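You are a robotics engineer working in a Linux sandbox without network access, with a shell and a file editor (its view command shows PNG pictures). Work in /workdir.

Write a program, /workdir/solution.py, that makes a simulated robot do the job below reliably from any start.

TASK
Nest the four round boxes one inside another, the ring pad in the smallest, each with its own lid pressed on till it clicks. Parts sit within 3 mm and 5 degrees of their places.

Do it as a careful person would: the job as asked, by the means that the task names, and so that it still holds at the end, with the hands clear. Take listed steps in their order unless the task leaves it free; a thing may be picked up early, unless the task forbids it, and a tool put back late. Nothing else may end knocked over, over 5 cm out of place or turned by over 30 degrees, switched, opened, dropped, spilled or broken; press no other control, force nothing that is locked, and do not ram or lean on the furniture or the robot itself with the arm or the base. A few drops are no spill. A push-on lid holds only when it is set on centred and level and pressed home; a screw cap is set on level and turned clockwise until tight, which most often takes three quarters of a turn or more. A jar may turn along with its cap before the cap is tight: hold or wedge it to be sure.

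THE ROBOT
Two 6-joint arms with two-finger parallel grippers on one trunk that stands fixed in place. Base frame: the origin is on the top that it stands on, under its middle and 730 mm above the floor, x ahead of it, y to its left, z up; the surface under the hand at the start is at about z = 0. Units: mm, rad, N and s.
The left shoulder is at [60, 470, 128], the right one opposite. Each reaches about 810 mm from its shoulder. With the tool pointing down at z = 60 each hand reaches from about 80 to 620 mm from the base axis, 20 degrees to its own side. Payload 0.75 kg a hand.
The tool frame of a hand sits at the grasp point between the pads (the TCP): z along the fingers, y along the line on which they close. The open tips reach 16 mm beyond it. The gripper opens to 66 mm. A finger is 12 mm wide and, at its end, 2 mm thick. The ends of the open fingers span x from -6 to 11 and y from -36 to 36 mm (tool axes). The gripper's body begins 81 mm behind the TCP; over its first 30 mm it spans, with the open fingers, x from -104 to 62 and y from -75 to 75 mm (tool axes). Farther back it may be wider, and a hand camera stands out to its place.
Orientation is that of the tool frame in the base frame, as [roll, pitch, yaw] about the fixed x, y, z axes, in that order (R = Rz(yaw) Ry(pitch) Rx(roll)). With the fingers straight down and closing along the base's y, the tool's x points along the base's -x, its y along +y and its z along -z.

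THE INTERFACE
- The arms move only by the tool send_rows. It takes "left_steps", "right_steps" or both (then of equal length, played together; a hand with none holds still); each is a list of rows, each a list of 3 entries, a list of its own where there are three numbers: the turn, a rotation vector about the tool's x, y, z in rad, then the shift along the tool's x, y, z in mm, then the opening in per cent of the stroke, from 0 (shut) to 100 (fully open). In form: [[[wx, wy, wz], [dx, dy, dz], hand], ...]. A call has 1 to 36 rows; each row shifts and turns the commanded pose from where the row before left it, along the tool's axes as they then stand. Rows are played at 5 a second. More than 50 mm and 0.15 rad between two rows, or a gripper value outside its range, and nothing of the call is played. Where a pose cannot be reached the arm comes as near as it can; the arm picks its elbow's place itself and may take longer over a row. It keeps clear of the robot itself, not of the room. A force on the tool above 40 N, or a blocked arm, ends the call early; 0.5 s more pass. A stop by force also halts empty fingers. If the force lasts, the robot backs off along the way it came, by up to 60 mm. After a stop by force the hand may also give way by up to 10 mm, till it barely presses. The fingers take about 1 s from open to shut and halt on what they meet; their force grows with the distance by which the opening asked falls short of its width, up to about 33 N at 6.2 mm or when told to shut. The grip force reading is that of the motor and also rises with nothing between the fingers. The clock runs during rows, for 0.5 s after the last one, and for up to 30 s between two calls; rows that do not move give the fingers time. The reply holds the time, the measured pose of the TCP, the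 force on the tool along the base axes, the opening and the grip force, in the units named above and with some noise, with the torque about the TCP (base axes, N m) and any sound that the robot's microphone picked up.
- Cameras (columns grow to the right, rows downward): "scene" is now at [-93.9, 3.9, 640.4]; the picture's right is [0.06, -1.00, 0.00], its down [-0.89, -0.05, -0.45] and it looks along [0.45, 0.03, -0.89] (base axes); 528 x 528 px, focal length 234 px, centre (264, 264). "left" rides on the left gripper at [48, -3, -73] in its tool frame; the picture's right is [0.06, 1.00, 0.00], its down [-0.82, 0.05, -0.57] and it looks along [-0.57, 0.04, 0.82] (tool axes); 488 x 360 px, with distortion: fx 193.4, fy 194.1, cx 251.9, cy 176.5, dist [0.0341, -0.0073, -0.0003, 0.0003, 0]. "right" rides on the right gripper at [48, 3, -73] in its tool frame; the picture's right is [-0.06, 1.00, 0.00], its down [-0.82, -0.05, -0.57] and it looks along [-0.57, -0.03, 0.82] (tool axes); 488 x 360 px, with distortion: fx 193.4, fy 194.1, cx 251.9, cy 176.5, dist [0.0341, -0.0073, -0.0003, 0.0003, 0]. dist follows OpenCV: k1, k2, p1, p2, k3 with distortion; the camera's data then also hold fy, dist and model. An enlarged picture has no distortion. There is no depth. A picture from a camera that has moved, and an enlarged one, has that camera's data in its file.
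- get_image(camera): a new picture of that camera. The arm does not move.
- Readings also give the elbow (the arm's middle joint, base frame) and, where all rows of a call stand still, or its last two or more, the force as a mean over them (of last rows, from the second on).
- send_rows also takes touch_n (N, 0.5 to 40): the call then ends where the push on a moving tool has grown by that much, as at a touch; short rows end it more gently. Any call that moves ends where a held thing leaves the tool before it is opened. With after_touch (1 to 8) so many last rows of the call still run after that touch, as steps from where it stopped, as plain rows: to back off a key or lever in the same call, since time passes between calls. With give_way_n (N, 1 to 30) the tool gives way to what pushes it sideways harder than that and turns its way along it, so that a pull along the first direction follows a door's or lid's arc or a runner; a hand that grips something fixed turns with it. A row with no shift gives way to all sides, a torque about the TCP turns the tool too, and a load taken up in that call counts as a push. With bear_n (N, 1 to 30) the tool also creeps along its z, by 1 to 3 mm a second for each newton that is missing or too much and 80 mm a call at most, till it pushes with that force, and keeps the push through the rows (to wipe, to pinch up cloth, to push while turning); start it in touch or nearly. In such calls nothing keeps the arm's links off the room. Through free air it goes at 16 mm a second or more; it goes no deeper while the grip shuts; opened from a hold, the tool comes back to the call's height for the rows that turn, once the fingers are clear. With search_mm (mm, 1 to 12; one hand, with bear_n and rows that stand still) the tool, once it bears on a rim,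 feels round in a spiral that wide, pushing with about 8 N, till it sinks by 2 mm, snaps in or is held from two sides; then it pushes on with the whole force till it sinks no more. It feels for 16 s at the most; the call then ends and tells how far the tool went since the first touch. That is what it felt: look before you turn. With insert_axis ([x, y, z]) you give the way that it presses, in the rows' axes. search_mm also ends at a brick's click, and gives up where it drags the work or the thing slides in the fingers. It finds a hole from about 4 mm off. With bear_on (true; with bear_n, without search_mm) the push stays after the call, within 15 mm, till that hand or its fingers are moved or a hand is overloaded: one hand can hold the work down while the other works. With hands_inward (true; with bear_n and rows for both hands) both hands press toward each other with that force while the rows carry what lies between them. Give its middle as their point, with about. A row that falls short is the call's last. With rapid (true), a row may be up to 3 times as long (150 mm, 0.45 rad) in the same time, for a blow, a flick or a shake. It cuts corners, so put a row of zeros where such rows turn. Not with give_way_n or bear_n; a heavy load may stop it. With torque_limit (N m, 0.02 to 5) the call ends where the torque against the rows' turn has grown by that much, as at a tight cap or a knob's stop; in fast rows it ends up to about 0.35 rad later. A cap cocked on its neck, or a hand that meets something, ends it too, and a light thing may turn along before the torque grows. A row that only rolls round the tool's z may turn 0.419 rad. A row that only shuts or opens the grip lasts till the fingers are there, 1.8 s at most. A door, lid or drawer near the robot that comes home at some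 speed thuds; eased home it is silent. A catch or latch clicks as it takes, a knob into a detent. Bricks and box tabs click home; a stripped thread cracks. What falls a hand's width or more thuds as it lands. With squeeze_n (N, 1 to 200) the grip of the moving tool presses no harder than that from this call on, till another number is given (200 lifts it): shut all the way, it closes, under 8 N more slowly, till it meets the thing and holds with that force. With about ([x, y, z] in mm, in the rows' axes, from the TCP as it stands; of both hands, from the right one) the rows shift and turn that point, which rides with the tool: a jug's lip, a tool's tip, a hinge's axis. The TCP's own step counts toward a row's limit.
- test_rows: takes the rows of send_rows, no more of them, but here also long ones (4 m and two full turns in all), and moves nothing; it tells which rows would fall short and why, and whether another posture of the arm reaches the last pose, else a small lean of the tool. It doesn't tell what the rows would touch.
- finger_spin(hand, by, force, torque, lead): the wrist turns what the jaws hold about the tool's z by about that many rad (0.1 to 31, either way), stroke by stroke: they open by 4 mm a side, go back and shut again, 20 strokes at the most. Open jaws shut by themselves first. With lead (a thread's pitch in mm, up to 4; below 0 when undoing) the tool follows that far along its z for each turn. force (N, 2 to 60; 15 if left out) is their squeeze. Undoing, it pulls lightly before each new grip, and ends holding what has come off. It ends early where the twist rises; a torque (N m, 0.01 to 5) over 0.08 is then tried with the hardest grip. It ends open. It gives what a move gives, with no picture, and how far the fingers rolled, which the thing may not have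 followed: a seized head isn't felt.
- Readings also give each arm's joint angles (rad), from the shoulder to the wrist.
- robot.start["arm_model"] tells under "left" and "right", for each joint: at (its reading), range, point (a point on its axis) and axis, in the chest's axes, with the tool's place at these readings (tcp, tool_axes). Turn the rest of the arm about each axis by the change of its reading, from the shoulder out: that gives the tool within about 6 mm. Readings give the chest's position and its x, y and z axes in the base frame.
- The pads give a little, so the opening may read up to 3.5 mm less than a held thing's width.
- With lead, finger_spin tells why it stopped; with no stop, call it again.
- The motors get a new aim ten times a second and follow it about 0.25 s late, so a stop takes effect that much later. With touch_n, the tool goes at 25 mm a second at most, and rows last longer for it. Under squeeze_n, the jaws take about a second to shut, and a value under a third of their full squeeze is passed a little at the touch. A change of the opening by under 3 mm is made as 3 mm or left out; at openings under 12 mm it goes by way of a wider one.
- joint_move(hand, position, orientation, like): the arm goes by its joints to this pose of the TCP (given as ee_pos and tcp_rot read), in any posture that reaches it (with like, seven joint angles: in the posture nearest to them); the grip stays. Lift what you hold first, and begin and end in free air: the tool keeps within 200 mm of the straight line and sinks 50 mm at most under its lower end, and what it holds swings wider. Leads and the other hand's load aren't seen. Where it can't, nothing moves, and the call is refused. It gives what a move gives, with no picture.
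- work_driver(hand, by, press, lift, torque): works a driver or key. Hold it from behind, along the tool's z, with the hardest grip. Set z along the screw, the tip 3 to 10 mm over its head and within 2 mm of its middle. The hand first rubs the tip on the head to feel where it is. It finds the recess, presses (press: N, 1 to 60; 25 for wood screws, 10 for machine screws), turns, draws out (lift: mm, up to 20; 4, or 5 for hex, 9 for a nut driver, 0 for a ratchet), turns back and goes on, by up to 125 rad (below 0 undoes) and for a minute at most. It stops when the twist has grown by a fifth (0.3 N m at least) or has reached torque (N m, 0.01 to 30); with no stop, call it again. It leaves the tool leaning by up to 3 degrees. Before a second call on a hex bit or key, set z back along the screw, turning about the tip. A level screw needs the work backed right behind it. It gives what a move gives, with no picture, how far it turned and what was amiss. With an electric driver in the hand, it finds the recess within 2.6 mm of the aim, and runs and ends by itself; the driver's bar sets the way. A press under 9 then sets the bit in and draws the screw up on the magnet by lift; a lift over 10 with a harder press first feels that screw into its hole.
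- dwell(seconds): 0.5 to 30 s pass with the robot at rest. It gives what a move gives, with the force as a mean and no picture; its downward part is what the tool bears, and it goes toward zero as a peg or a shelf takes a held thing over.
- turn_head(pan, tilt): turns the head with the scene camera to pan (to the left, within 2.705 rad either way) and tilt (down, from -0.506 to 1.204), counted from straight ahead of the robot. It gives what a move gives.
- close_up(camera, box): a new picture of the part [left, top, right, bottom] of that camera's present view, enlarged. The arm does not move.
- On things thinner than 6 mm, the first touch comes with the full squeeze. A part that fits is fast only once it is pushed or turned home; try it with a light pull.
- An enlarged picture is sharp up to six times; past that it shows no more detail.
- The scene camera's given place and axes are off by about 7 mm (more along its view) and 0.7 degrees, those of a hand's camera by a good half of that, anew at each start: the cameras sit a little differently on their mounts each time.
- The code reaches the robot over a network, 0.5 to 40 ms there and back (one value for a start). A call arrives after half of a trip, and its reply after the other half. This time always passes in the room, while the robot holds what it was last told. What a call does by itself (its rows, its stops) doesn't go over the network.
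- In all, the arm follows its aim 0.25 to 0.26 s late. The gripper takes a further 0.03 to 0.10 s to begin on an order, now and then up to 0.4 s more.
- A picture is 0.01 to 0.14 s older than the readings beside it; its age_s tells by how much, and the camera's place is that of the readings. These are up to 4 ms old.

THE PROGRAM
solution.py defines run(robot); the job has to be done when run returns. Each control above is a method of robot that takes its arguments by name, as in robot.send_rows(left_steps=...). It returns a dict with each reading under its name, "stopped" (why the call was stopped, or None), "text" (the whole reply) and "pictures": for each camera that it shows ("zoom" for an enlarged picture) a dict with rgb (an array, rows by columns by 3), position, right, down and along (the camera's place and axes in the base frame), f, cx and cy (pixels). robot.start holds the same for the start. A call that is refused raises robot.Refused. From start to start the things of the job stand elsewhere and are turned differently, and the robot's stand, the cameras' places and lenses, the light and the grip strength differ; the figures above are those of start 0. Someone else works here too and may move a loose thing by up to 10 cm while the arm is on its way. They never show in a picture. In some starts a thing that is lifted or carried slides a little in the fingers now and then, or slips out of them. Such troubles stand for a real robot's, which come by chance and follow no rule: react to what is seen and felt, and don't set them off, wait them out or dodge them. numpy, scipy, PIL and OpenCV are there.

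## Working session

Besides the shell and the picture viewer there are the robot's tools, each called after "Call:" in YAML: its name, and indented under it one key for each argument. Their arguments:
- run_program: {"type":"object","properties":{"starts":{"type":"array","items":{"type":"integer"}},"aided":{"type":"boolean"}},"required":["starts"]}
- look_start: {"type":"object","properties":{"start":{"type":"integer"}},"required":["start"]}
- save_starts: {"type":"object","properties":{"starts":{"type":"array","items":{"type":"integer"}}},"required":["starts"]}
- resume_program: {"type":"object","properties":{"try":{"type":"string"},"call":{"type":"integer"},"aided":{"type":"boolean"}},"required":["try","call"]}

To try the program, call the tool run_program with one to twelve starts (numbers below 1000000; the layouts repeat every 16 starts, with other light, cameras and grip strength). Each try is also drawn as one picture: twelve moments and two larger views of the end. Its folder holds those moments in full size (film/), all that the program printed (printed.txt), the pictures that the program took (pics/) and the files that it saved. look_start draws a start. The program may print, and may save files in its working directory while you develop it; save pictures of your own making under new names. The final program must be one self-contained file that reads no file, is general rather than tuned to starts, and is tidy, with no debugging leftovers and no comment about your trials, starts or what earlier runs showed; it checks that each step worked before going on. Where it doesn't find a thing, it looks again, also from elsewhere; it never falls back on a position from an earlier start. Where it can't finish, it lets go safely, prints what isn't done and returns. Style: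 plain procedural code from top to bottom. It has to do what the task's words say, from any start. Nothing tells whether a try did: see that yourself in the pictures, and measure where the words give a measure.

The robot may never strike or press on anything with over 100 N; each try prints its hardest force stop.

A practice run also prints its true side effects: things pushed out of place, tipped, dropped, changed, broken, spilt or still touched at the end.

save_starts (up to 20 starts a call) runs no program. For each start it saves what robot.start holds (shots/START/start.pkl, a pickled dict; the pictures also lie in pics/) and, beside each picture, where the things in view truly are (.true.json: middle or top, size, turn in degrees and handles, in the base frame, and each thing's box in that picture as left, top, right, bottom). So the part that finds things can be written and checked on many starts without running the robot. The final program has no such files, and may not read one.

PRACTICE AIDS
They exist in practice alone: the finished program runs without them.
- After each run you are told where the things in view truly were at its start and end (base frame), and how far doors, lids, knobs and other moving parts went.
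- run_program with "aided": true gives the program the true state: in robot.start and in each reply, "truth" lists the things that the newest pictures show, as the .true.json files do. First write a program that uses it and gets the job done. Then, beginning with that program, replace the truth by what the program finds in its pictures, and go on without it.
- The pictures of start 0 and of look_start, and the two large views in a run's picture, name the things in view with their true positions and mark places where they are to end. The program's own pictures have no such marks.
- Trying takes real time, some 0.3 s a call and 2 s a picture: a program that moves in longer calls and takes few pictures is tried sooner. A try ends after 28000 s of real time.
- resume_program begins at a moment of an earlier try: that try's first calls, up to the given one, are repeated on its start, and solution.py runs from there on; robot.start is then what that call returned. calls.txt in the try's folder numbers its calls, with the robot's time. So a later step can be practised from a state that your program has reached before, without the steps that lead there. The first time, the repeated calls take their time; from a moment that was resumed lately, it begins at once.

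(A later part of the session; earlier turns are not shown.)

```bash
cd /workdir/runs; d=$(ls -d */ | tail -1); echo $d; grep -v "fit scene f[67]" $d/trace.txt | cut -c1-210
```

```text
011_start5/
    3 tips left 0.008 -0.003 [ 1.93  1.93 -0.63]
    6 tips right 0.007 -0.001 [-6.5   2.76  5.35]
   13    move l [186.3 216.5 187.1] short [0.1 0.3 2.9] [-2.8 -7.2 -2.8  2.8  2.1 -2.2] F [ 1.8 -1.6  0.5]
   13    fit left f193 teb:43/64 tel:52/61 pil:23/31 yel:127/133 grp:30/75
   17    move l [215.7 162.1 155.4] short [-0.7 -0.9  4.6] [  3.1 -11.3  -1.9  -0.3  -1.4  -2. ] F [-3.5  5.4 -4.7]
   17    fit left f193 teb:72/79 pib:139/166 yeb:152/153 pub:98/142 pil:35/45
   22    move l [328.3 451.5 183.6] short [ 1.5 -0.4  0.4] [ 1.4  1.9 -3.2 -0.6 -2.6  6.6] F [ 2.4 -0.4 -1.5]
   28    move r [ 187.6 -208.9  189.5] short [0.7 1.4 0.5] [ 0.4  2.5 -3.6 -0.3 -2.3  1.6] F [-3.7 -3.2 -0.7]
   28    fit right f193 teb:64/68 pib:74/79 yeb:23/30 pub:107/140 tel:149/176 pil:76/85 yel:55/67 pul:35/58 grp:47/99
   31    move r [ 215.9 -151.   151.6] short [ 1.  -0.   8.4] [ -3.7 -20.2  -4.    2.    0.4  -8.6] F [-2.4 -3.7 -5. ]
   31    fit right f193 teb:57/59 pub:257/260 pil:104/115 pul:45/87 grp:99/144
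   31 teal box [294.82   7.21   8.99] [-0.34 -0.13]
   31 pink box [ 169.45 -279.04   10.24] [1.35 1.96]
   31 yellow box [390.12 173.52   7.91] [2.76 0.28]
   31 purple box [ 189.25 -118.42   11.02] [-0.77 -0.25]
   31 teal lid [217.36 329.09   9.41] [-1.21 -2.29]
   31 pink lid [ 392.31 -254.41    8.23] [-2.27  1.43]
   31 yellow lid [425.61 291.94   8.42] [-1.69 -1.66]
   31 purple lid [ 404.79 -102.72    8.44] [-0.09  0.36]
   31 grey pad [146.01 -21.45  10.43] [-0.13 -0.14]
   31 CHECKPOINT begin call 17
   31 PICK yellow lid left lean 0.000 side 0 bearings -0.453 -0.731 cost 0.150
   36    move r [ 330.5 -451.4  183.1] short [-0.7  0.2  0.9] [ 0.6 -3.4  0.   0.3  2.5  6.7] F [ 2.8  1.2 -1.6]
   40    move l [425.5 291.1  80.5] short [-0.   0.7  3. ] [-2.3 -7.1 -0.1  1.7  3.1  2.7] F [-1.   0.5 -1.1]
   40    fit left f411 yeb:20/21 yel:76/76
   40    yellow lid [426.43 292.16   8.37] axis [0.06 6.02] sd [ 2.45  2.55  1.44 19.32 19.51]
   43    move l [426.  292.1  51.3] short [ 0.4  0.3 -1. ] [ -0.4   1.8   0.7  -1.2  -3.  -11.1] F [-0.7  0.9 -0.2]
   43    fit left f410 yeb:8/8 yel:70/73
   43    yellow lid [426.41 292.07   8.23] axis [0.02 6.48] sd [ 2.45  2.55  1.36 13.97 14.02]
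   45    move l [427.6 291.2  28.9] short [-1.2  1.  -0.7] [-0.  -2.2  6.1 -2.1 -2.4 -0.9] F [ 4.6 -3.   3.6]
   47    move l [427.2 291.5  28.8] short [-0.8  0.7  0.1] [ 0.3  0.7 -1.5 -2.3  6.7  0.3] F [-0.8 -0.1 -1.2]
   49 gap 14.000
   51    move l [425.2 292.5  53.2] short [ 1.9 -1.   5.6] [  0.8 -11.7  -2.9  -1.4  -1.3   2.2] F [ 5.6 -2.4 -2.5]
   51    fit left f306 yeb:269/272 tel:40/43 yel:195/204
   51    yellow lid [423.86 292.63  32.29] axis [23.7  -9.79] sd [0.19 0.14 0.27 8.15 7.64] held [ 1.02  0.2  20.6 ] [ -11.62   -4.36 -999.92]
   57    move l [390.7 173.4 112.7] short [ 0.1 -0.7  0.5] [-0.7  2.3 -5.3  3.6  3.9  4.5] F [ 2.2 -2.1  1. ]
   57    fit left f346 teb:117/124 yeb:155/156 tel:15/23 yel:184/199
   57    yellow lid [390.43 173.63  92.27] axis [-2.04 -0.62] sd [0.14 0.1  0.2  6.2  5.75] held [ 0.97  0.2  20.65] [ -12.47   -1.9  -999.92]
   57    yellow box [390.36 173.2    8.41] axis [3.06 0.38] sd [2.41 2.47 0.54 2.75 2.72]
   60    move l [390.1 172.4  93.7] short [ 0.7  0.3 -0.4] [ 0.   0.6  0.4 -3.2 -2.4 -3.7] F [ 2.7 -0.8  1.1]
   60    fit left f366 teb:114/122 yeb:106/118 tel:16/26 yel:168/196
   60    yellow lid [389.58 172.89  72.85] axis [2.45 2.31] sd [0.12 0.09 0.17 5.43 4.99] held [ 0.96  0.19 20.67] [ -11.47   -1.34 -999.93]
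   60    yellow box [390.41 173.2    8.33] axis [2.97 0.51] sd [2.41 2.47 0.53 2.65 2.64]
   62    move l [390.  173.   83.1] short [ 0.8 -0.3 -0.9] [ 0.7  2.  -0.  -2.9 -4.3 -4.4] F [-5.4  5.2 -1. ]
   65    move l [392.2 171.7  83.2] short [-1.3  1.  -0.1] [-1.1 -1.   1.9  3.2  5.  -1.9] F [ 2.5 -1.8 -0.8]
   67    move l [390.  173.5  83.4] short [ 0.8 -0.9 -0.2] [ 0.2  1.  -0.8  0.3 -4.7 -1.1] F [-4.8  3.3 -2.3]
   68    move l [390.5 172.7  79.7] short [ 0.4 -0.1  2.5] [ 0.9 -4.6 -1.5 -2.8  1.4  3.1] F [-4.   2.7 -2.7]
   70    move l [392.5 172.4  83.5] short [-1.6  0.2 -1.3] [ 0.2 -0.3  4.9  3.9 -0.5  2.6] F [ 1.7 -1.6 -0.5]
   70    fit left f366 teb:112/119 yeb:77/77 tel:19/28 yel:143/193
   70    yellow lid [392.22 172.88  63.03] axis [-5.75  0.63] sd [0.1  0.08 0.15 4.98 4.53] held [ 0.95  0.19 20.67] [ -11.27   -0.73 -999.94]
   70    yellow box [390.43 173.21   8.35] axis [2.98 0.64] sd [2.41 2.47 0.52 2.64 2.65]
   70 CHECKPOINT yellow call 41
   72    move l [391.3 172.6  79. ] short [-0.4  0.   0.3] [ 1.1  0.6 -1.9 -1.   4.2  1.2] F [ 7.3 -6.8  3. ]
   72 z 1 [ 0.47 -0.07  0.72]
   74    move l [390.7 173.5  74.8] short [ 0.2 -0.9  1.4] [ 0.9 -2.2 -1.5  0.8 -0.6  2.7] F [-2.5  2.2 -2.3]
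   74 z -2 [-0.22  0.96 -3.43]
   76    move l [390.5 173.3  72.6] short [ 0.3 -0.7  0.6] [ 0.4 -1.4  0.   0.6 -2.8  0.5] F [-3.8  3.4 -1.2]
   76 z -5 [-0.36  0.74 -5.64]
   78    move l [391.2 172.9  71.4] short [-0.3 -0.3 -1.2] [ 0.7  1.9  1.2  0.6 -2.1 -3.8] F [ 0.4 -0.8  0. ]
   78 z -8 [ 0.33  0.29 -6.82]
   80    move l [391.4 172.6  68.1] short [-0.6  0.  -0.9] [ 0.5  1.6  0.6  0.6  0.8 -3.5] F [ 1.  -0.4  1.3]
   80 z -11 [  0.63  -0.07 -10.12]
   83    move l [391.  172.7  66.3] short [-0.1 -0.1 -2.1] [ 0.1  2.9  2.7  0.4 -4.6 -3.7] F [-6.   3.8  0. ]
   83 z -14 [  0.15   0.07 -11.94]
   85    move l [392.2 171.9  64.6] short [-1.4  0.7 -4.4] [ 0.5  5.8  6.2  0.6 -4.1 -3. ] F [-0.7  1.   4.9]
   85 z -18 [  1.5   -0.82 -13.6 ]
   88    TEXT 49 None ['heard: snap']
   88    move l [392.6 171.4  63.7] short [-1.8  1.2 -7.4] [ 1.1 11.6  7.6 -1.3 -5.3 -1.3] F [ 5.5 -4.8 13.1]
   88 z -22 [  1.99  -1.41 -14.58]
   88    fit left f348 teb:108/117 yeb:59/60 tel:22/31 yel:142/198
   88    yellow lid [390.8  172.92  42.97] axis [10.18 -2.34] sd [0.18 0.13 0.26 8.74 7.87] held [ 1.31  0.14 20.66] [ -34.21    3.17 -999.41]
   88    yellow box [390.68 173.05   8.35] axis [2.98 0.68] sd [0.93 0.93 0.11 2.06 2.06]
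   92    move l [391.8 172.   90.8] short [-0.1  0.2  1.7] [-0.6 -2.  -2.8  1.1  5.  -1.2] F [ 4.2 -3.2 -2.4]
   92    fit left f406 teb:101/107 yeb:60/60 tel:25/31 yel:178/225
   92    yellow lid [391.08 172.86  43.18] axis [ 6.89 -0.26] sd [0.89 0.86 0.48 7.2  6.68]
   92    yellow box [390.73 173.01   8.35] axis [2.98 0.72] sd [0.85 0.85 0.12 2.11 2.11]
   92 PICK purple lid right lean 0.087 side 0 bearings 1.605 1.221 cost 1.602
   96    move l [328.8 449.9 189.4] short [ 0.9  1.3 -5.4] [-3.5 14.1  4.7 -1.7 -5.5 -5.5] F [ 6.7 -0.4  3.8]
  102    move r [ 403.4 -102.5   78.4] short [0.5 0.8 1.9] [ 1.3 -3.9  0.3 -2.2 -3.9  3.4] F [-4.1 -3.7  0.8]
  102    fit right f488 pul:92/152
  102    purple lid [ 403.42 -101.17    7.39] axis [ 2.66 -4.16] sd [ 1.89  2.07  1.67 32.86 26.31]
  105    move r [ 403.7 -100.9   43.8] short [-0.2 -0.5  2.4] [-1.  -4.2 -1.   1.2  5.2 -1.2] F [-4.4 -2.8 -2.3]
  105    fit right f488 pul:76/139
  105    purple lid [ 403.41 -101.09    7.63] axis [  4.38 -13.86] sd [ 1.89  2.04  1.64 27.01 19.66]
  107    move r [ 403.8 -101.2   26.8] short [-0.3 -0.2 -2.3] [-0.1  3.9  1.3  1.  -2.2 -8. ] F [-2.3  0.2  1.2]
  109    move r [ 402.5 -101.7   23.5] short [1.  0.4 1. ] [-0.4  2.4 -7.8 -1.5  6.   4.4] F [-6.8 -6.8 -0.5]
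  111 gap 14.000
  113    move r [ 402.7 -103.9   45.3] short [-0.   1.6  8.3] [  1.4 -16.2  -0.5   2.    1.5  -3. ] F [ 2.8  2.5 -2.7]
  113    fit right f412 teb:107/126 pil:93/97 pul:156/237
  113    purple lid [ 402.03 -103.61   31.29] axis [55.17  9.5 ] sd [ 0.2   0.22  0.52 18.48 16.7 ] held [ 1.99 -0.05 13.65] [ -93.13  -42.77 -994.74]
  120    move r [ 188.  -116.5   87.5] short [ 0.   0.1 -2.3] [ 2.3  5.2  1.4 -4.9 -3.5  9.6] F [-1.9 -3.6 -3.3]
  120    fit right f433 teb:33/33 pib:60/62 pub:137/137 pul:43/116 grp:151/173
  120    purple lid [ 189.05 -116.39   73.86] axis [ 1.7  -8.05] sd [ 0.16  0.17  0.44 17.43 16.07] held [ 2.   -0.06 13.65] [ -89.14  -44.28 -995.03]
  120    purple box [ 188.58 -117.44   10.68] axis [-0.41  0.42] sd [1.57 1.24 0.48 3.82 3.93]
  123    move r [ 188.6 -115.9   65. ] short [-0.4 -0.6  0.2] [-0.  -1.3  0.9  1.3  2.2 -6. ] F [-1.6 -4.6 -1.8]
  123    fit right f467 teb:29/29 pib:53/54 pub:35/35 pul:43/117 grp:137/140
  123    purple lid [ 188.96 -117.02   51.06] axis [-1.49 -1.69] sd [ 0.15  0.15  0.38 16.51 15.64] held [ 2.02 -0.08 13.57] [ -88.57  -44.08 -995.09]
  123    purple box [ 188.58 -117.43   10.67] axis [-0.49  0.01] sd [1.57 1.24 0.47 3.81 3.94]
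  125    move r [ 188.  -116.2   53.6] short [ 0.2 -0.2  0.5] [-0.5 -3.5  3.2 -0.5 -3.6  1.6] F [-1.1 -4.4 -3.9]
  125    fit right f483 teb:22/22 pib:55/55 pub:32/32 pul:43/117 grp:134/140
  125    purple lid [ 188.49 -117.2    39.98] axis [1.31 2.7 ] sd [ 0.14  0.14  0.34 15.83 15.36] held [ 2.03 -0.09 13.54] [ -87.46  -44.35 -995.18]
  125    purple box [ 188.57 -117.43   10.67] axis [-0.39  0.06] sd [1.57 1.24 0.48 3.84 3.96]
  125 CHECKPOINT purple call 75
  127    move r [ 188.7 -117.2   51.1] short [-0.5  0.8 -0.1] [ 0.6  2.5 -3.3  2.9  2.   2.5] F [-0.8 -2.8 -2.9]
  127 z 1 [ 0.54 -0.82  1.08]
  129    move r [ 188.3 -116.4   48.2] short [-0.2  0.  -0.2] [ 0.5  1.8 -2.1  0.   3.1 -3.1] F [-0.3 -1.5 -1.8]
  129 z -2 [ 0.15  0.03 -1.83]
  132    move r [ 188.3 -116.1   45.2] short [-0.1 -0.3 -0.2] [ 0.2  1.6 -1.9  0.1  4.1 -3.5] F [-0.4 -1.7 -3.1]
  132 z -5 [ 0.15  0.33 -4.84]
  134    move r [ 188.4 -116.4   42.7] short [-0.2 -0.  -0.7] [ 0.7  2.5 -1.1 -0.2  1.5 -1.7] F [ 0.4 -2.2 -2.1]
  134 z -8 [ 0.24  0.08 -7.34]
  136    move r [ 188.  -116.3   40.2] short [ 0.2 -0.1 -1.2] [-0.3  4.2 -1.6 -0.5  1.5  1.6] F [-0.1 -2.   0.4]
  136 z -11 [-0.15  0.18 -9.85]
  138    move r [ 188.8 -115.8   39.6] short [-0.6 -0.6 -3.6] [ 1.1 10.  -0.7 -0.2  0.7 -0.2] F [-1.  -4.6  3.9]
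  138 z -14 [  0.6    0.74 -10.44]
  140    TEXT 82 None ['heard: snap']
  140    move r [ 188.5 -114.2   39.1] short [-0.3 -2.2 -7.1] [-0.1 16.5  3.5 -2.6 -3.  -0.7] F [-3.9 -8.5  3.9]
  140 z -18 [  0.3    2.44 -10.95]
  144    move r [ 189.3 -112.2   38.8] short [ -1.1  -4.2 -10.8] [ 0.4 24.2  6.1 -2.5 -1.4  0.6] F [-4.8 -9.3 10.2]
  144 z -22 [  1.2    4.58 -11.24]
  144    fit right f433 teb:22/22 pib:41/42 pub:3/47 pul:27/45 grp:135/140
  144    fit right f433 teb:22/22 pib:41/42 pul:36/43 grp:135/140
  144    purple lid [ 189.94 -111.88   23.96] axis [-19.68 -15.02] sd [ 0.37  0.33  0.69 35.78 41.91] held [ 1.2   0.15 14.85] [ -95.46  -28.45 -995.03]
  144    purple box [ 188.57 -117.43   10.67] axis [-0.39  0.06] sd [1.   1.   0.11 2.06 2.06]
  148    move r [ 192.  -112.6   72.1] short [-0.2  0.2 -2.3] [-0.5  5.6  0.7  2.6 -3.4 -2.6] F [ 1.   2.3 -2.8]
  148    fit right f486 teb:30/30 pib:44/44 pub:4/63 pul:81/122 grp:136/140
  148    fit right f486 teb:30/30 pib:44/44 pul:84/122 grp:136/140
  148    purple lid [ 187.75 -111.2    23.85] axis [  4.81 -30.49] sd [ 1.2   1.05  0.66 27.4  18.75]
  148    purple box [ 188.57 -117.43   10.67] axis [-0.39  0.06] sd [1.   1.   0.12 2.12 2.12]
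```

```bash
cd /workdir && wc -l src/*.py && cat mk.sh src/mk.sh 2>/dev/null; cat src/p1.py
```

```text
   39 src/dbg.py
  591 src/p1.py
  210 src/p2.py
  180 src/p3.py
   29 src/x1.py
 1049 total
#!/bin/bash
cd /workdir/src; cat p1.py p2.py p3.py dbg.py "$@" > ../solution.py; python3 -m py_compile ../solution.py && (python3 -m pyflakes ../solution.py 2>/dev/null | head)
"""Nest four round boxes, the ring pad in the smallest, and press each lid on till it clicks.

One Kalman filter holds the poses of all parts, the pose of the scene camera and the errors of both arms.
Every picture updates it by the outlines of the parts. Lengths are in mm, angles in rad.
"""
from types import SimpleNamespace as Record

import cv2
import numpy as np
from scipy.linalg import block_diag
from scipy.spatial.transform import Rotation

UP = np.array([0.0, 0.0, 1.0])
BOARD = 9.0
FLOOR = 3.0
KNOB_R, KNOB_H = 8.0, 14.0
POST_R = 32.0
WOOD = np.array([1.0, 0.85, 0.6])
# Radius at the foot, radius at the top, inner radius, height.
SHAPES = {
    'teal box': (76.0, 75.75, 73.3, 95.35), 'pink box': (58.05, 57.75, 55.0, 72.3),
    'yellow box': (40.0, 39.6, 36.95, 49.2), 'purple box': (21.9, 21.7, 18.95, 25.75),
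    'teal lid': (79.25, 79.35, 0, 22.25), 'pink lid': (61.15, 61.35, 0, 20.15),
    'yellow lid': (43.2, 43.45, 0, 17.0), 'purple lid': (24.8, 25.2, 0, 13.4),
    'grey pad': (17.55, 17.4, 0, 19.0)}
# Middle and spread of the hue in degrees, and the saturations between which the colour fades in.
COLOURS = {'teal': (183, 35, 0.15, 0.40), 'pink': (-10, 28, 0.12, 0.25), 'yellow': (43, 30, 0.35, 0.55),
           'purple': (-78, 50, 0.08, 0.24), 'wood': (38, 18, 0.15, 0.22)}
JOINTS = [0, 1, 3, 4, 5, 6]
TIP = np.array([2.5, 0.0, 16.0])
WRIST = 216.0
REACH = 588.0
STROKE = 66.0
# Doubt about an arm: joint zeros, sag, base shift and turn, tool shift and turn, and what holds only nearby.
ARM_DOUBT = np.repeat([0.035, 0.015, 7.0, 0.01, 1.0, 0.008, 0.25, 0.001], [6, 4, 3, 3, 3, 3, 3, 3])


# ---------------------------------------------------------------- geometry

def turn(vector):
    return cv2.Rodrigues(np.array(vector, float))[0]


def turn_vector(matrix):
    return Rotation.from_matrix(matrix).as_rotvec()


def length(v):
    return np.linalg.norm(v, axis=-1)


def unit(v):
    return v / np.maximum(length(v), 1e-12)[..., None]


def level(v):
    return v * [1, 1, 0]


def angle_between(a, b):
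    return np.arctan2(length(np.cross(a, b)), a @ b)


def turn_onto(a, b):
    return turn(unit(np.cross(a, b)) * angle_between(a, b))


def cross_matrix(v):
    return np.array([[0, -v[2], v[1]], [v[2], 0, -v[0]], [-v[1], v[0], 0]])


def nearest_rotation(columns):
    u, _, vt = np.linalg.svd(np.array(columns, float).T)
    return u @ vt


def ramp(x, low, high):
    return np.clip((x - low) / (high - low), 0, 1)


def aim(bearing, lean=0.0):
    """Tool axes with the fingers pointing down and leaning towards the bearing."""
    return turn(bearing * UP) @ turn([0, -lean, 0]) @ np.diag([-1.0, 1.0, -1.0])


def twist_at(p, axes):
    """Turns shifts along the axes and turns about them at p into a motion about the origin."""
    twist = np.zeros((6, 6))
    twist[:3, :3] = twist[3:, 3:] = axes
    twist[:3, 3:] = cross_matrix(p) @ axes
    return twist


def finger_points(gap, side, taper=0.37, last=84):
    """Edges of a finger, from the point midway between the tips, in tool axes."""
    back = np.arange(0, last + 1, 7.0)
    inner = [np.c_[x * np.minimum(5 + 0.37 * back, 29), side * (gap / 2 + 0.1 * back), -back] for x in (-1, 1)]
    outer = [np.c_[x * np.minimum(5 + taper * back, 29), side * (gap / 2 + np.minimum(1 + 0.42 * back, 26)), -back]
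             for x in (-1, 1)]
    return np.vstack(inner + outer)


def body_points():
    """The gripper's rail, camera and camera mount, from the point midway between the tips."""
    rail = [(x, y, z) for x in (-33, 0, 33) for y in np.linspace(-75, 75, 7) for z in (-84, -120)]
    cameras = [(x, y, z) for x, low in ((60, -86), (-70, -95), (-106, -95)) for y in (-24, 0, 24) for z in (low, -150)]
    return np.array(rail + cameras, float)


# ---------------------------------------------------------------- the arms' model

def read_pose(hand, q):
    """The TCP, the tool's axes, and the joints' axes and places, as the motors tell them."""
    R, shift, axes, points = np.eye(3), np.zeros(3), [], []
    for axis, point, angle in zip(hand.axes, hand.points, q - hand.at):
        axes.append(R @ axis)
        points.append(R @ point + shift)
        step = turn(axis * angle)
        shift = R @ (point - step @ point) + shift
        R = R @ step
    return R @ hand.tcp + shift, R @ hand.tool, np.array(axes), np.array(points)


def weight_levers(hand, q):
    p, _, axes, points = read_pose(hand, q)
    return np.cross(axes[1:5], np.array([points[4], points[4], p, p]) - points[1:5])[:, 2] / 400


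def true_pose(hand, q):
    """Like read_pose, but for the point between the fingertips and with the arm's errors as far as known."""
    e = hand.errors
    p, R, axes, points = read_pose(hand, q + e[:6] + np.r_[0, e[6:10] * weight_levers(hand, q), 0])
    base = turn(e[13:16])
    shift = hand.shoulder - base @ hand.shoulder + e[10:13]
    return (base @ (p + R @ (TIP + e[16:19])) + shift + e[22:25], turn(e[25:28]) @ base @ R @ turn(e[19:22]),
            axes @ base.T, points @ base.T + shift)


def jacobian(p, axes, points):
    return np.vstack([np.cross(axes, p - points).T, axes.T])


def solve(pose_of, hand, p, R, q):
    """Joint angles near q that give this pose."""
    for _ in range(40):
        p_now, R_now, axes, points = pose_of(hand, q)
        step = np.linalg.solve(jacobian(p_now, axes, points), np.r_[p - p_now, turn_vector(R @ R_now.T)])
        q = q + step / max(1, np.abs(step).max() / 0.3)
        q[2] = max(q[2], 0.06)
        if np.abs(step).max() < 2e-5:
            break
    return q


# ---------------------------------------------------------------- the filter

def new_slot(world, doubt):
    start = len(world.state)
    world.state = np.r_[world.state, np.zeros(len(doubt))]
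    world.cov = block_diag(world.cov, np.diag(np.square(doubt)))
    return slice(start, len(world.state))


def loosen(world, thing, doubt):
    """Forget how well the thing's pose was known."""
    world.cov[thing.slot, :] = world.cov[:, thing.slot] = 0
    world.cov[thing.slot, thing.slot] = np.diag(np.square(doubt))


def put(world, thing, p, R, doubt, holder=None):
    """Give a thing a new pose, from now on at rest or fixed to the holder."""
    if holder is not None:
        p, R = holder.R.T @ (p - holder.p), holder.R.T @ R
    thing.holder, thing.base = holder, R
    world.state[thing.slot] = np.r_[p, 0, 0, 0]
    loosen(world, thing, doubt)
    refresh(world)


def pin(world, thing, entry, value, doubt):
    """Tell the filter one entry of a thing's pose."""
    i = thing.slot.start + entry
    gain = world.cov[:, i] / (world.cov[i, i] + doubt ** 2)
    world.state = world.state + gain * (value - world.state[i])
    world.cov = world.cov - np.outer(gain, world.cov[i])
    refresh(world)


def refresh(world):
    """Work out every pose from the filter's state, and how it changes with the state."""
    for hand in world.hands:
        hand.errors = world.state[hand.slot]
        hand.p, hand.R, axes, hand.joints = true_pose(hand, hand.q)
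        joints = jacobian(np.zeros(3), axes, hand.joints)
        hand.twist = np.zeros((6, len(world.state)))
        hand.twist[:, hand.slot] = np.hstack([joints, joints[:, 1:5] * weight_levers(hand, hand.q),
                                              twist_at(hand.shoulder, np.eye(3)), twist_at(hand.p, hand.R),
                                              twist_at(hand.p, np.eye(3))])
        hand.eye.p, hand.eye.R = hand.p + hand.R @ hand.mount.p, hand.R @ hand.mount.R
        hand.eye.twist = hand.twist
    for thing in [world.eye, *world.parts.values()]:
        state, holder = world.state[thing.slot], thing.holder
        thing.p, thing.R = state[:3].copy(), turn(state[3:]) @ thing.base
        thing.twist = np.zeros((6, len(world.state)))
        if holder is not None:
            thing.p, thing.R = holder.p + holder.R @ thing.p, holder.R @ thing.R
            thing.twist += holder.twist
        thing.twist[:, thing.slot] = twist_at(thing.p, np.eye(3) if holder is None else holder.R)


def new_part(world, name):
    colour, kind = name.split()
    r, top, inner, h = SHAPES[name]
    return Record(name=name, colour=colour, kind=kind, r=r, top=top, inner=inner, h=h, under=0.0, known=False,
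                  within=None, holder=None, base=np.eye(3), slot=new_slot(world, np.ones(6)))


def new_hand(world, name):
    start = world.robot.start
    model, chest = start['arm_model'][name], np.array(start['chest position'])
    points = np.array(model['point'])[JOINTS] + chest
    p = np.array(start[name + '_ee_pos'])
    R = Rotation.from_euler('xyz', start[name + '_tcp_rot']).as_matrix()
    eye = given_eye(start['pictures'][name])
    return Record(name=name, axes=unit(np.array(model['axis'])[JOINTS]), points=points, shoulder=points[1],
                  at=np.array(model['at'])[JOINTS], q=np.array(model['at'])[JOINTS],
                  tcp=np.array(model['tcp']) + chest, tool=nearest_rotation(model['tool_axes']),
                  mount=Record(p=R.T @ (eye.p - p) - TIP, R=R.T @ eye.R), eye=Record(name=name),
                  slot=new_slot(world, ARM_DOUBT), opening=STROKE, gap=STROKE, load=None, parked=False,
                  friction=new_friction())


def new_world(robot):
    world = Record(robot=robot, state=np.zeros(0), cov=np.zeros((0, 0)), sounds='')
    world.gains = {name: white_balance(picture) for name, picture in robot.start['pictures'].items()}
    world.hands = [new_hand(world, name) for name in ('left', 'right')]
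    world.parts = {name: new_part(world, name) for name in SHAPES}
    world.eye = Record(name='scene', slot=new_slot(world, np.ones(6)))
    eye = given_eye(robot.start['pictures']['scene'])
    put(world, world.eye, eye.p, eye.R, [6, 6, 7, 0.01, 0.01, 0.01])
    return world


def known_parts(world):
    return [part for part in world.parts.values() if part.known]


def names(parts):
    return [part.name for part in parts]


# ---------------------------------------------------------------- pictures

def given_eye(picture):
    return Record(p=np.array(picture['position'], float),
                  R=nearest_rotation([picture['right'], picture['down'], picture['along']]))


def hue_and_saturation(rgb):
    a = rgb[..., 0] - (rgb[..., 1] + rgb[..., 2]) / 2
    b = (rgb[..., 1] - rgb[..., 2]) * 0.866
    return np.degrees(np.arctan2(b, a)), np.hypot(a, b) / (rgb.max(-1) + 12)


def white_balance(picture):
    """Gains that give the wooden board in front of the robot its usual colour."""
    view = new_view(picture, given_eye(picture))
    pixels = project(view, np.mgrid[150:430:4.0, -300:300:4.0, BOARD:BOARD + 1].reshape(3, -1).T)
    pixels = pixels[np.all((pixels > 0) & (pixels < view.rgb.shape[1::-1]), axis=1)]
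    rgb = sample(cv2.GaussianBlur(view.rgb, (0, 0), 1), pixels[None])[0]
    hue, saturation = hue_and_saturation(rgb)
    wood = rgb[(hue > 18) & (hue < 58) & (saturation > 0.14) & (saturation < 0.54) & (rgb[:, 0] > 70)]
    gain = WOOD / np.median(wood / wood[:, :1], axis=0) if len(wood) > 100 else np.ones(3)
    return (gain / gain.mean()).astype(np.float32)


def likeness(rgb, colour):
    hue, saturation = hue_and_saturation(rgb)
    if colour == 'grey':
        warm = np.maximum(ramp(np.abs(hue - 40), 85, 45), ramp(saturation, 0.12, 0.07))
        return ramp(saturation, 0.25, 0.15) * warm * ramp(rgb.max(-1), 45, 70)
    middle, spread, low, high = COLOURS[colour]
    off = np.abs((hue - middle + 180) % 360 - 180)
    return ramp(off, 1.3 * spread, 0.6 * spread) * ramp(saturation, low, high)


def new_view(picture, eye, gain=1.0):
    dist = picture.get('dist')
    return Record(eye=eye, rgb=cv2.GaussianBlur(picture['rgb'].astype(np.float32), (0, 0), 0.6) * gain,
                  f=np.array([picture['f'], picture.get('fy', picture['f'])]),
                  centre=np.array([picture['cx'], picture['cy']]) - 0.5,
                  dist=np.zeros(5) if dist is None else np.array(dist))


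def project(view, points):
    local = (points - view.eye.p) @ view.eye.R
    xy = local[..., :2] / np.maximum(local[..., 2:], 1.0)
    k1, k2, p1, p2, _ = view.dist
    x, y = xy[..., 0], xy[..., 1]
    rr = np.minimum(x * x + y * y, 3.5)
    radial = 1 + k1 * rr + k2 * rr * rr
    bent = np.stack([x * radial + 2 * p1 * x * y + p2 * (rr + 2 * x * x),
                     y * radial + p1 * (rr + 2 * y * y) + 2 * p2 * x * y], -1)
    return bent * view.f + view.centre


def sample(image, pixels):
    pixels = pixels.astype(np.float32)
    return cv2.remap(image, pixels[..., 0], pixels[..., 1], cv2.INTER_LINEAR, borderMode=cv2.BORDER_REPLICATE)


def fill_hull(mask, pixels):
    corners = cv2.convexHull(np.round(pixels.clip(-5000, 5000) * 16).astype(np.int32))
    cv2.fillConvexPoly(mask, corners, 255, cv2.LINE_AA, 4)


def robot_mask(world, view):
    """Where the robot itself, or the picture's border, hides the scene."""
    mask = np.zeros(view.rgb.shape[:2], np.uint8)
    cube = np.array([(x, y, z) for x in (-1, 1) for y in (-1, 1) for z in (-1, 1)])
    for hand in world.hands:
        own = view.eye is hand.eye
        solids = [finger_points(hand.gap, side, 0.2, 70 if own else 84) @ hand.R.T + hand.p for side in (-1, 1)]
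        if not own:
            wrist, elbow = hand.joints[4], hand.joints[2]
            solids += [body_points() @ hand.R.T + hand.p, np.vstack([wrist + 25 * cube, elbow + 25 * cube]),
                       np.vstack([wrist + 30 * cube, hand.p - 130 * hand.R[:, 2] + 30 * cube])]
        for points in solids:
            if own or np.all((points - view.eye.p) @ view.eye.R[:, 2] > 10):
                fill_hull(mask, project(view, points))
    mask[[0, -1]] = mask[:, [0, -1]] = 255
    return cv2.dilate(mask, np.ones((9, 9))).astype(np.float32) / 255


def take(world, eye, points=None):
    """A new view from this eye, enlarged to the part of it that shows the points."""
    whole = new_view(world.robot.start['pictures'][eye.name], eye)
    size = np.array(whole.rgb.shape[1::-1])
    share = 1.0
    if points is not None:
        pixels = project(whole, points).clip(0, size)
        share = max(np.max((np.ptp(pixels, axis=0) + 6) / size), 1 / 6 if eye is world.eye else 0.4)
    if share > 0.7:
        picture = world.robot.get_image(camera=eye.name)['pictures'][eye.name]
    else:
        corner = np.clip((pixels.min(0) + pixels.max(0) - share * size) / 2, 0, (1 - share) * size)
        box = np.r_[corner, corner + share * size].round().astype(int).tolist()
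        picture = world.robot.close_up(camera=eye.name, box=box)['pictures']['zoom']
    view = new_view(picture, eye, world.gains[eye.name])
    view.hidden = robot_mask(world, view)
    return view


def around(part, margin):
    """Points that enclose a part."""
    angle = np.arange(12) * np.pi / 6
    ring = np.c_[np.cos(angle), np.sin(angle), 0 * angle] * (part.r + margin)
    return np.vstack([ring - margin / 2 * UP, ring + (part.h + margin / 2) * UP]) @ part.R.T + part.p


# ---------------------------------------------------------------- outlines

def outline(part, eye, count=120):
    """Visible edge points, their directions, steps towards the coloured side, and the sort of each edge."""
    axis = part.R[:, 2]
    angle = np.linspace(0, 2 * np.pi, count, endpoint=False)
    out = np.outer(np.cos(angle), part.R[:, 0]) + np.outer(np.sin(angle), part.R[:, 1])
    along = np.cross(axis, out)
    facing = np.sum(out * unit(eye.p - part.p - part.r * out), axis=1)
    top = part.p + part.h * axis
    back, front = facing < -0.02, facing > 0.05
    pieces = [(top + part.top * out[back], along[back], -out[back], 'rim' if part.inner else 'plain'),
              (part.p + part.r * out[front], along[front], axis + 0 * out[front], 'plain')]
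    if part.kind == 'box':
        pieces += [(top + part.inner * out[half], along[half], out[half], sort)
                   for half, sort in ((~front, 'rim'), (front, 'plain'))]
    if part.kind == 'lid':
        pieces.append((top + part.top * out[front], along[front], -out[front], 'trim'))
    sight = eye.p - part.p
    sight = sight - axis * (sight @ axis)
    if length(sight) > 1.2 * part.r:
        heights = np.linspace(0.1, 0.9, max(3, int(part.h / part.r * count / 9)))[:, None] * part.h
        cos = part.r / length(sight)
        for side in (-1, 1):
            normal = cos * unit(sight) + side * np.sqrt(1 - cos * cos) * np.cross(axis, unit(sight))
            flank = part.p + part.r * normal + heights * axis
            pieces.append((flank, axis + 0 * flank, 0 * flank - normal, 'plain'))
    sort = np.concatenate([np.full(len(piece[0]), piece[3]) for piece in pieces])
    return [np.concatenate([piece[i] for piece in pieces]) for i in range(3)] + [sort]


def hidden_by(part, eye, points, knob_only=False, margin=1.0):
    """Which points lie behind the part, as seen from the eye."""
    start = (points - part.p) @ part.R
    step = (eye.p - part.p) @ part.R - start
    solids = [] if knob_only else [(part.r + margin, -part.under, part.h + margin)]
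    if part.kind == 'lid':
        solids.append((KNOB_R + margin, part.h, part.h + KNOB_H + margin))
    hidden = np.zeros(len(points), bool)
    rise = np.where(np.abs(step[:, 2]) < 1e-6, 1e-6, step[:, 2])
    for radius, low, high in solids:
        t0, t1 = np.sort(np.clip([(low - start[:, 2]) / rise, (high - start[:, 2]) / rise], 0, 1), axis=0)
        nearest = np.clip(-np.sum(start[:, :2] * step[:, :2], 1) / (length(step[:, :2]) ** 2 + 1e-9), t0, t1)
        least, first, last = [length(start[:, :2] + t[:, None] * step[:, :2]) for t in (nearest, t0, t1)]
        hit = (t1 > t0) & (least < radius)
        hidden |= hit & (np.maximum(first, last) > part.inner - margin) if part.kind == 'box' else hit
    return hidden


def find_edges(view, part, others, reach):
    """Look for the part's edges within reach (mm) of where they should be."""
    scale = view.f[0] / max((part.p + part.h * part.R[:, 2] - view.eye.p) @ view.eye.R[:, 2], 60)
    reach = round(float(np.clip(reach * scale, 2, 40)))
    points, along, inward, sort = outline(part, view.eye)
    pixels = project(view, points)
    keep = sample(view.hidden, pixels[None])[0] < 0.1
    for other in others:
        if keep.any():
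            keep &= ~hidden_by(other, view.eye, points, other is part)
    if not keep.any():
        return None
    points, along, inward, sort, pixels = points[keep], along[keep], inward[keep], sort[keep], pixels[keep]
    tangent = unit(project(view, points + 0.1 * along) - pixels)
    normal = tangent[:, ::-1] * [1, -1]
    normal *= -np.sign(np.sum(normal * (project(view, points + 0.1 * inward) - pixels), 1))[:, None]
    slope = np.stack([np.sum(normal * (project(view, points + 0.1 * e) - pixels), 1) for e in np.eye(3)], 1) / 0.1
    steps = np.arange(-reach - 4, reach + 4.01, 0.5)
    line = pixels[:, None] + steps[:, None] * normal[:, None]
    strips = [sample(view.rgb, line + k * tangent[:, None]) for k in (-1.5, 0, 1.5)]
    profile = sum(strips) / 3
    like = likeness(profile, part.colour)
    change = np.pad(length(profile[:, 2:] - profile[:, :-2]) / (profile[:, 1:-1].mean(2) + 30), ((0, 0), (1, 1)))
    inside = np.max([np.roll(like, k, 1) for k in (2, 3, 5)], axis=0)
    outside = np.minimum(np.roll(like, -3, 1), np.roll(like, -5, 1))
    both_sides = np.minimum(np.roll(like, 6, 1), np.roll(like, -7, 1))
    drop = np.where(sort[:, None] == 'trim', both_sides, inside - outside)
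    strength = cv2.blur(change, (3, 1)) * (sample(view.hidden, line) < 0.5)
    best = (drop.clip(0) * strength * (np.abs(steps) <= reach) / (1 + (steps / reach) ** 2)).argmax(1)
    rows = np.arange(len(best))
    # The two edges of a rim that looks thin blur into one, so its middle is measured.
    width = (part.top - part.inner) * np.abs(np.sum(slope * inward, 1))
    thin = (sort == 'rim') & (width < 3.6)
    span = np.arange(-10, 5)
    window = rows[:, None], (best[:, None] + span).clip(0, len(steps) - 1)
    counts = span >= -4 - 2 * np.where(thin, width, 0)[:, None]
    weight = counts * change[window] ** np.where(thin, 1, 2)[:, None]
    offset = np.sum(weight * steps[window[1]], 1) / (weight.sum(1) + 1e-9) + thin * width / 2
    across = length(strips[0] - strips[2]) / 3 / (profile.mean(2) + 30)
    good = (drop[rows, best] > 0.35) & (strength[rows, best] > 0.03)
    good &= np.sum(counts * across[window], 1) < 0.55 * np.sum(counts * change[window], 1)
    motion = np.hstack([slope, np.cross(points, slope)])[good] @ (part.twist - view.eye.twist)
    return Record(part=part, expected=np.sum(good | ~thin), motion=motion, offset=offset[good],
                  reach=np.full(good.sum(), reach), tolerance=max(1.0, 0.35 * scale),
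                  view=view, pixels=pixels[good], normal=normal[good],  # trace(
                  noise=np.hypot(1.0 + thin[good], 0.7 * length(slope[good])))


def fit(world, views, parts, reaches):
    """Update the filter till the parts' outlines meet the edges. Notes for each part how many of them do."""
    prior, stiffness = world.state.copy(), np.linalg.inv(world.cov)
    for reach in reaches:
        found = [find_edges(view, part, known_parts(world), reach) for view in views for part in parts]
        found = [edges for edges in found if edges is not None]
        motion = np.vstack([np.zeros((0, len(prior)))] + [edges.motion for edges in found])
        offset, noise, widest = [np.concatenate([[]] + [getattr(edges, key) for edges in found])
                                 for key in ('offset', 'noise', 'reach')]
        step = np.zeros(len(prior))
        for share in np.geomspace(1, 0.15, 6):
            scale = np.maximum(share * widest, 0.5 * noise)
            weight = 1 / (noise * (1 + ((offset - motion @ step) / scale) ** 2)) ** 2
            information = motion.T @ (motion * weight[:, None]) + stiffness
            step = np.linalg.solve(information, motion.T @ (weight * offset) - stiffness @ (world.state - prior))
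        world.state = world.state + step
        refresh(world)
    cov = np.linalg.inv(information)
    world.cov = (cov + cov.T) / 2
    for part in parts:
        own = [edges for edges in found if edges.part is part]
        part.expected = sum(edges.expected for edges in own)
        part.met = sum(np.sum(np.abs(edges.offset - edges.motion @ step) < edges.tolerance) for edges in own)
    trace_fit(world, views, parts, found, step)


# ---------------------------------------------------------------- finding things

def template(part, towards):
    """For feet seen from these directions: points that have the part's colour, and points that have not."""
    def ring(radius, height, half_angle, count, side=1):
        angle = np.linspace(-half_angle, half_angle, count)
        return np.c_[side * radius * np.cos(angle), radius * np.sin(angle), np.full(count, height)]
    plain = [ring(part.r + 5, 0, 1.3, 8), ring(part.r + 5, part.h, 1.3, 8, -1)]
    if part.kind == 'box':
        coloured = [ring(part.r, share * part.h, 1.2, 7) for share in (0.2, 0.5, 0.8)]
        coloured.append(ring(part.r - 1.5, part.h, 1.4, 5, -1))
        plain += [ring(0.7 * part.r, part.h, 2.8, 9), ring(0.3 * part.r, part.h, 2.4, 4)]
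    else:
        coloured = [ring(0.85 * part.r, part.h, 2.9, 14), ring(0.55 * part.r, part.h, 2.0, 6),
                    ring(part.r, part.h / 2, 1.2, 5)]
    axes = np.stack([towards, np.cross(UP, towards), UP + 0 * towards], 1)
    return np.vstack(coloured) @ axes, np.vstack(plain) @ axes


def candidates(world, views, part):
    """The likeliest places of a part that stands free."""
    feet = np.mgrid[40:660:5.0, -520:520:5.0, BOARD:BOARD + 1].reshape(3, -1).T
    others = [other for other in known_parts(world) if other is not part]
    for other in others:
        feet = feet[length(level(feet - other.p)) > other.r + part.r - 12]
    feet = feet[length(level(feet)) > POST_R + 20 + part.r]
    best = np.zeros(len(feet))
    for view in views:
        like = likeness(view.rgb, part.colour).astype(np.float32)
        covered = np.zeros(like.shape, np.uint8)
        for other in others:
            if np.all((around(other, 1) - view.eye.p) @ view.eye.R[:, 2] > 10):
                fill_hull(covered, project(view, around(other, 1)))
        clear = (1 - view.hidden) * np.where(covered > 0, like * all(o.colour != part.colour for o in others), 1)
        if part.kind == 'pad':
            clear *= covered == 0
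        layers = np.dstack([like * clear, clear]).astype(np.float32)
        near = sample(cv2.dilate(layers[..., 0], np.ones((25, 25))), project(view, feet + [0, 0, part.h / 2])[:, None])
        near = np.nonzero((near[:, 0] > 0.5) | (part.kind == 'box'))[0]
        if len(near):
            shares = []
            for points in template(part, unit(level(view.eye.p - feet[near]))):
                seen = sample(layers, project(view, feet[near, None] + points))
                shares.append(seen[..., 0].sum(1) / (seen[..., 1].sum(1) + 2))
            best[near] = np.maximum(best[near], shares[0] - shares[1])
    places = []
    while len(places) < 3 and best.max() > 0.2:
        places.append(feet[best.argmax()])
        best[length(feet - places[-1]) < 0.6 * part.r] = 0
    return places


def is_seen(part):
    return part.met >= max(25, 0.45 * part.expected)


def is_missed(part):
    return part.expected >= 40 and part.met < 0.35 * part.expected


def search(world, views, part):
    """Find a part anew, lying flat or tilted, and tell whether that worked."""
    saved, best = (world.state.copy(), world.cov.copy(), part.holder, part.base, part.known), None
    for place in candidates(world, views, part):
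        for tilt, favour in ((0.004, 1.1), (0.12, 1.0)):
            world.state, world.cov, part.known = saved[0].copy(), saved[1].copy(), True
            put(world, part, place + part.under * UP, np.eye(3), [40, 40, 2.5, tilt, tilt, 0.001])
            fit(world, views, [part], (20, 15, 10, 7, 4, 2, 1, 0))
            if is_seen(part) and (best is None or favour * part.met > best[0]):
                best = favour * part.met, part.met, part.expected, world.state, world.cov
        if best is not None and best[1] > 0.7 * best[2] > 30:
            break
    if best is None:
        world.state, world.cov, part.holder, part.base, part.known = saved
    else:
        _, part.met, part.expected, world.state, world.cov = best
        part.within = None
    refresh(world)
    return best is not None


def observe(world, views, reach=4):
    """Update everything from the views. Gives the parts that are not where they were thought to be."""
    reaches = [*np.geomspace(reach, 0.8, int(reach ** 0.5) + 2), 0]
    parts = known_parts(world)
    for part in parts:
        world.cov[part.slot, part.slot] += np.diag(np.square([0.05] * 3 + [0.0005] * 3))
    state, cov = world.state.copy(), world.cov.copy()
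    fit(world, views, parts, reaches)
    missed = [part for part in parts if is_missed(part)]
    if missed:
        world.state, world.cov = state, cov
        refresh(world)
        fit(world, views, [part for part in parts if part.name not in names(missed)], reaches)
    return missed


def survey(world):
    """Check the whole table with the scene camera, and search for what has moved or is not yet found."""
    views = [take(world, world.eye, np.array([(x, side * y, 0) for x in (80, 560) for y in (-15, 440)]))
             for side in (1, -1)]
    missed = observe(world, views)
    for part in missed:
        part.known = part.holder is not None or part.within is not None
    for part in list(world.parts.values()):
        if not part.known:
            search(world, views, part)
    return views
```

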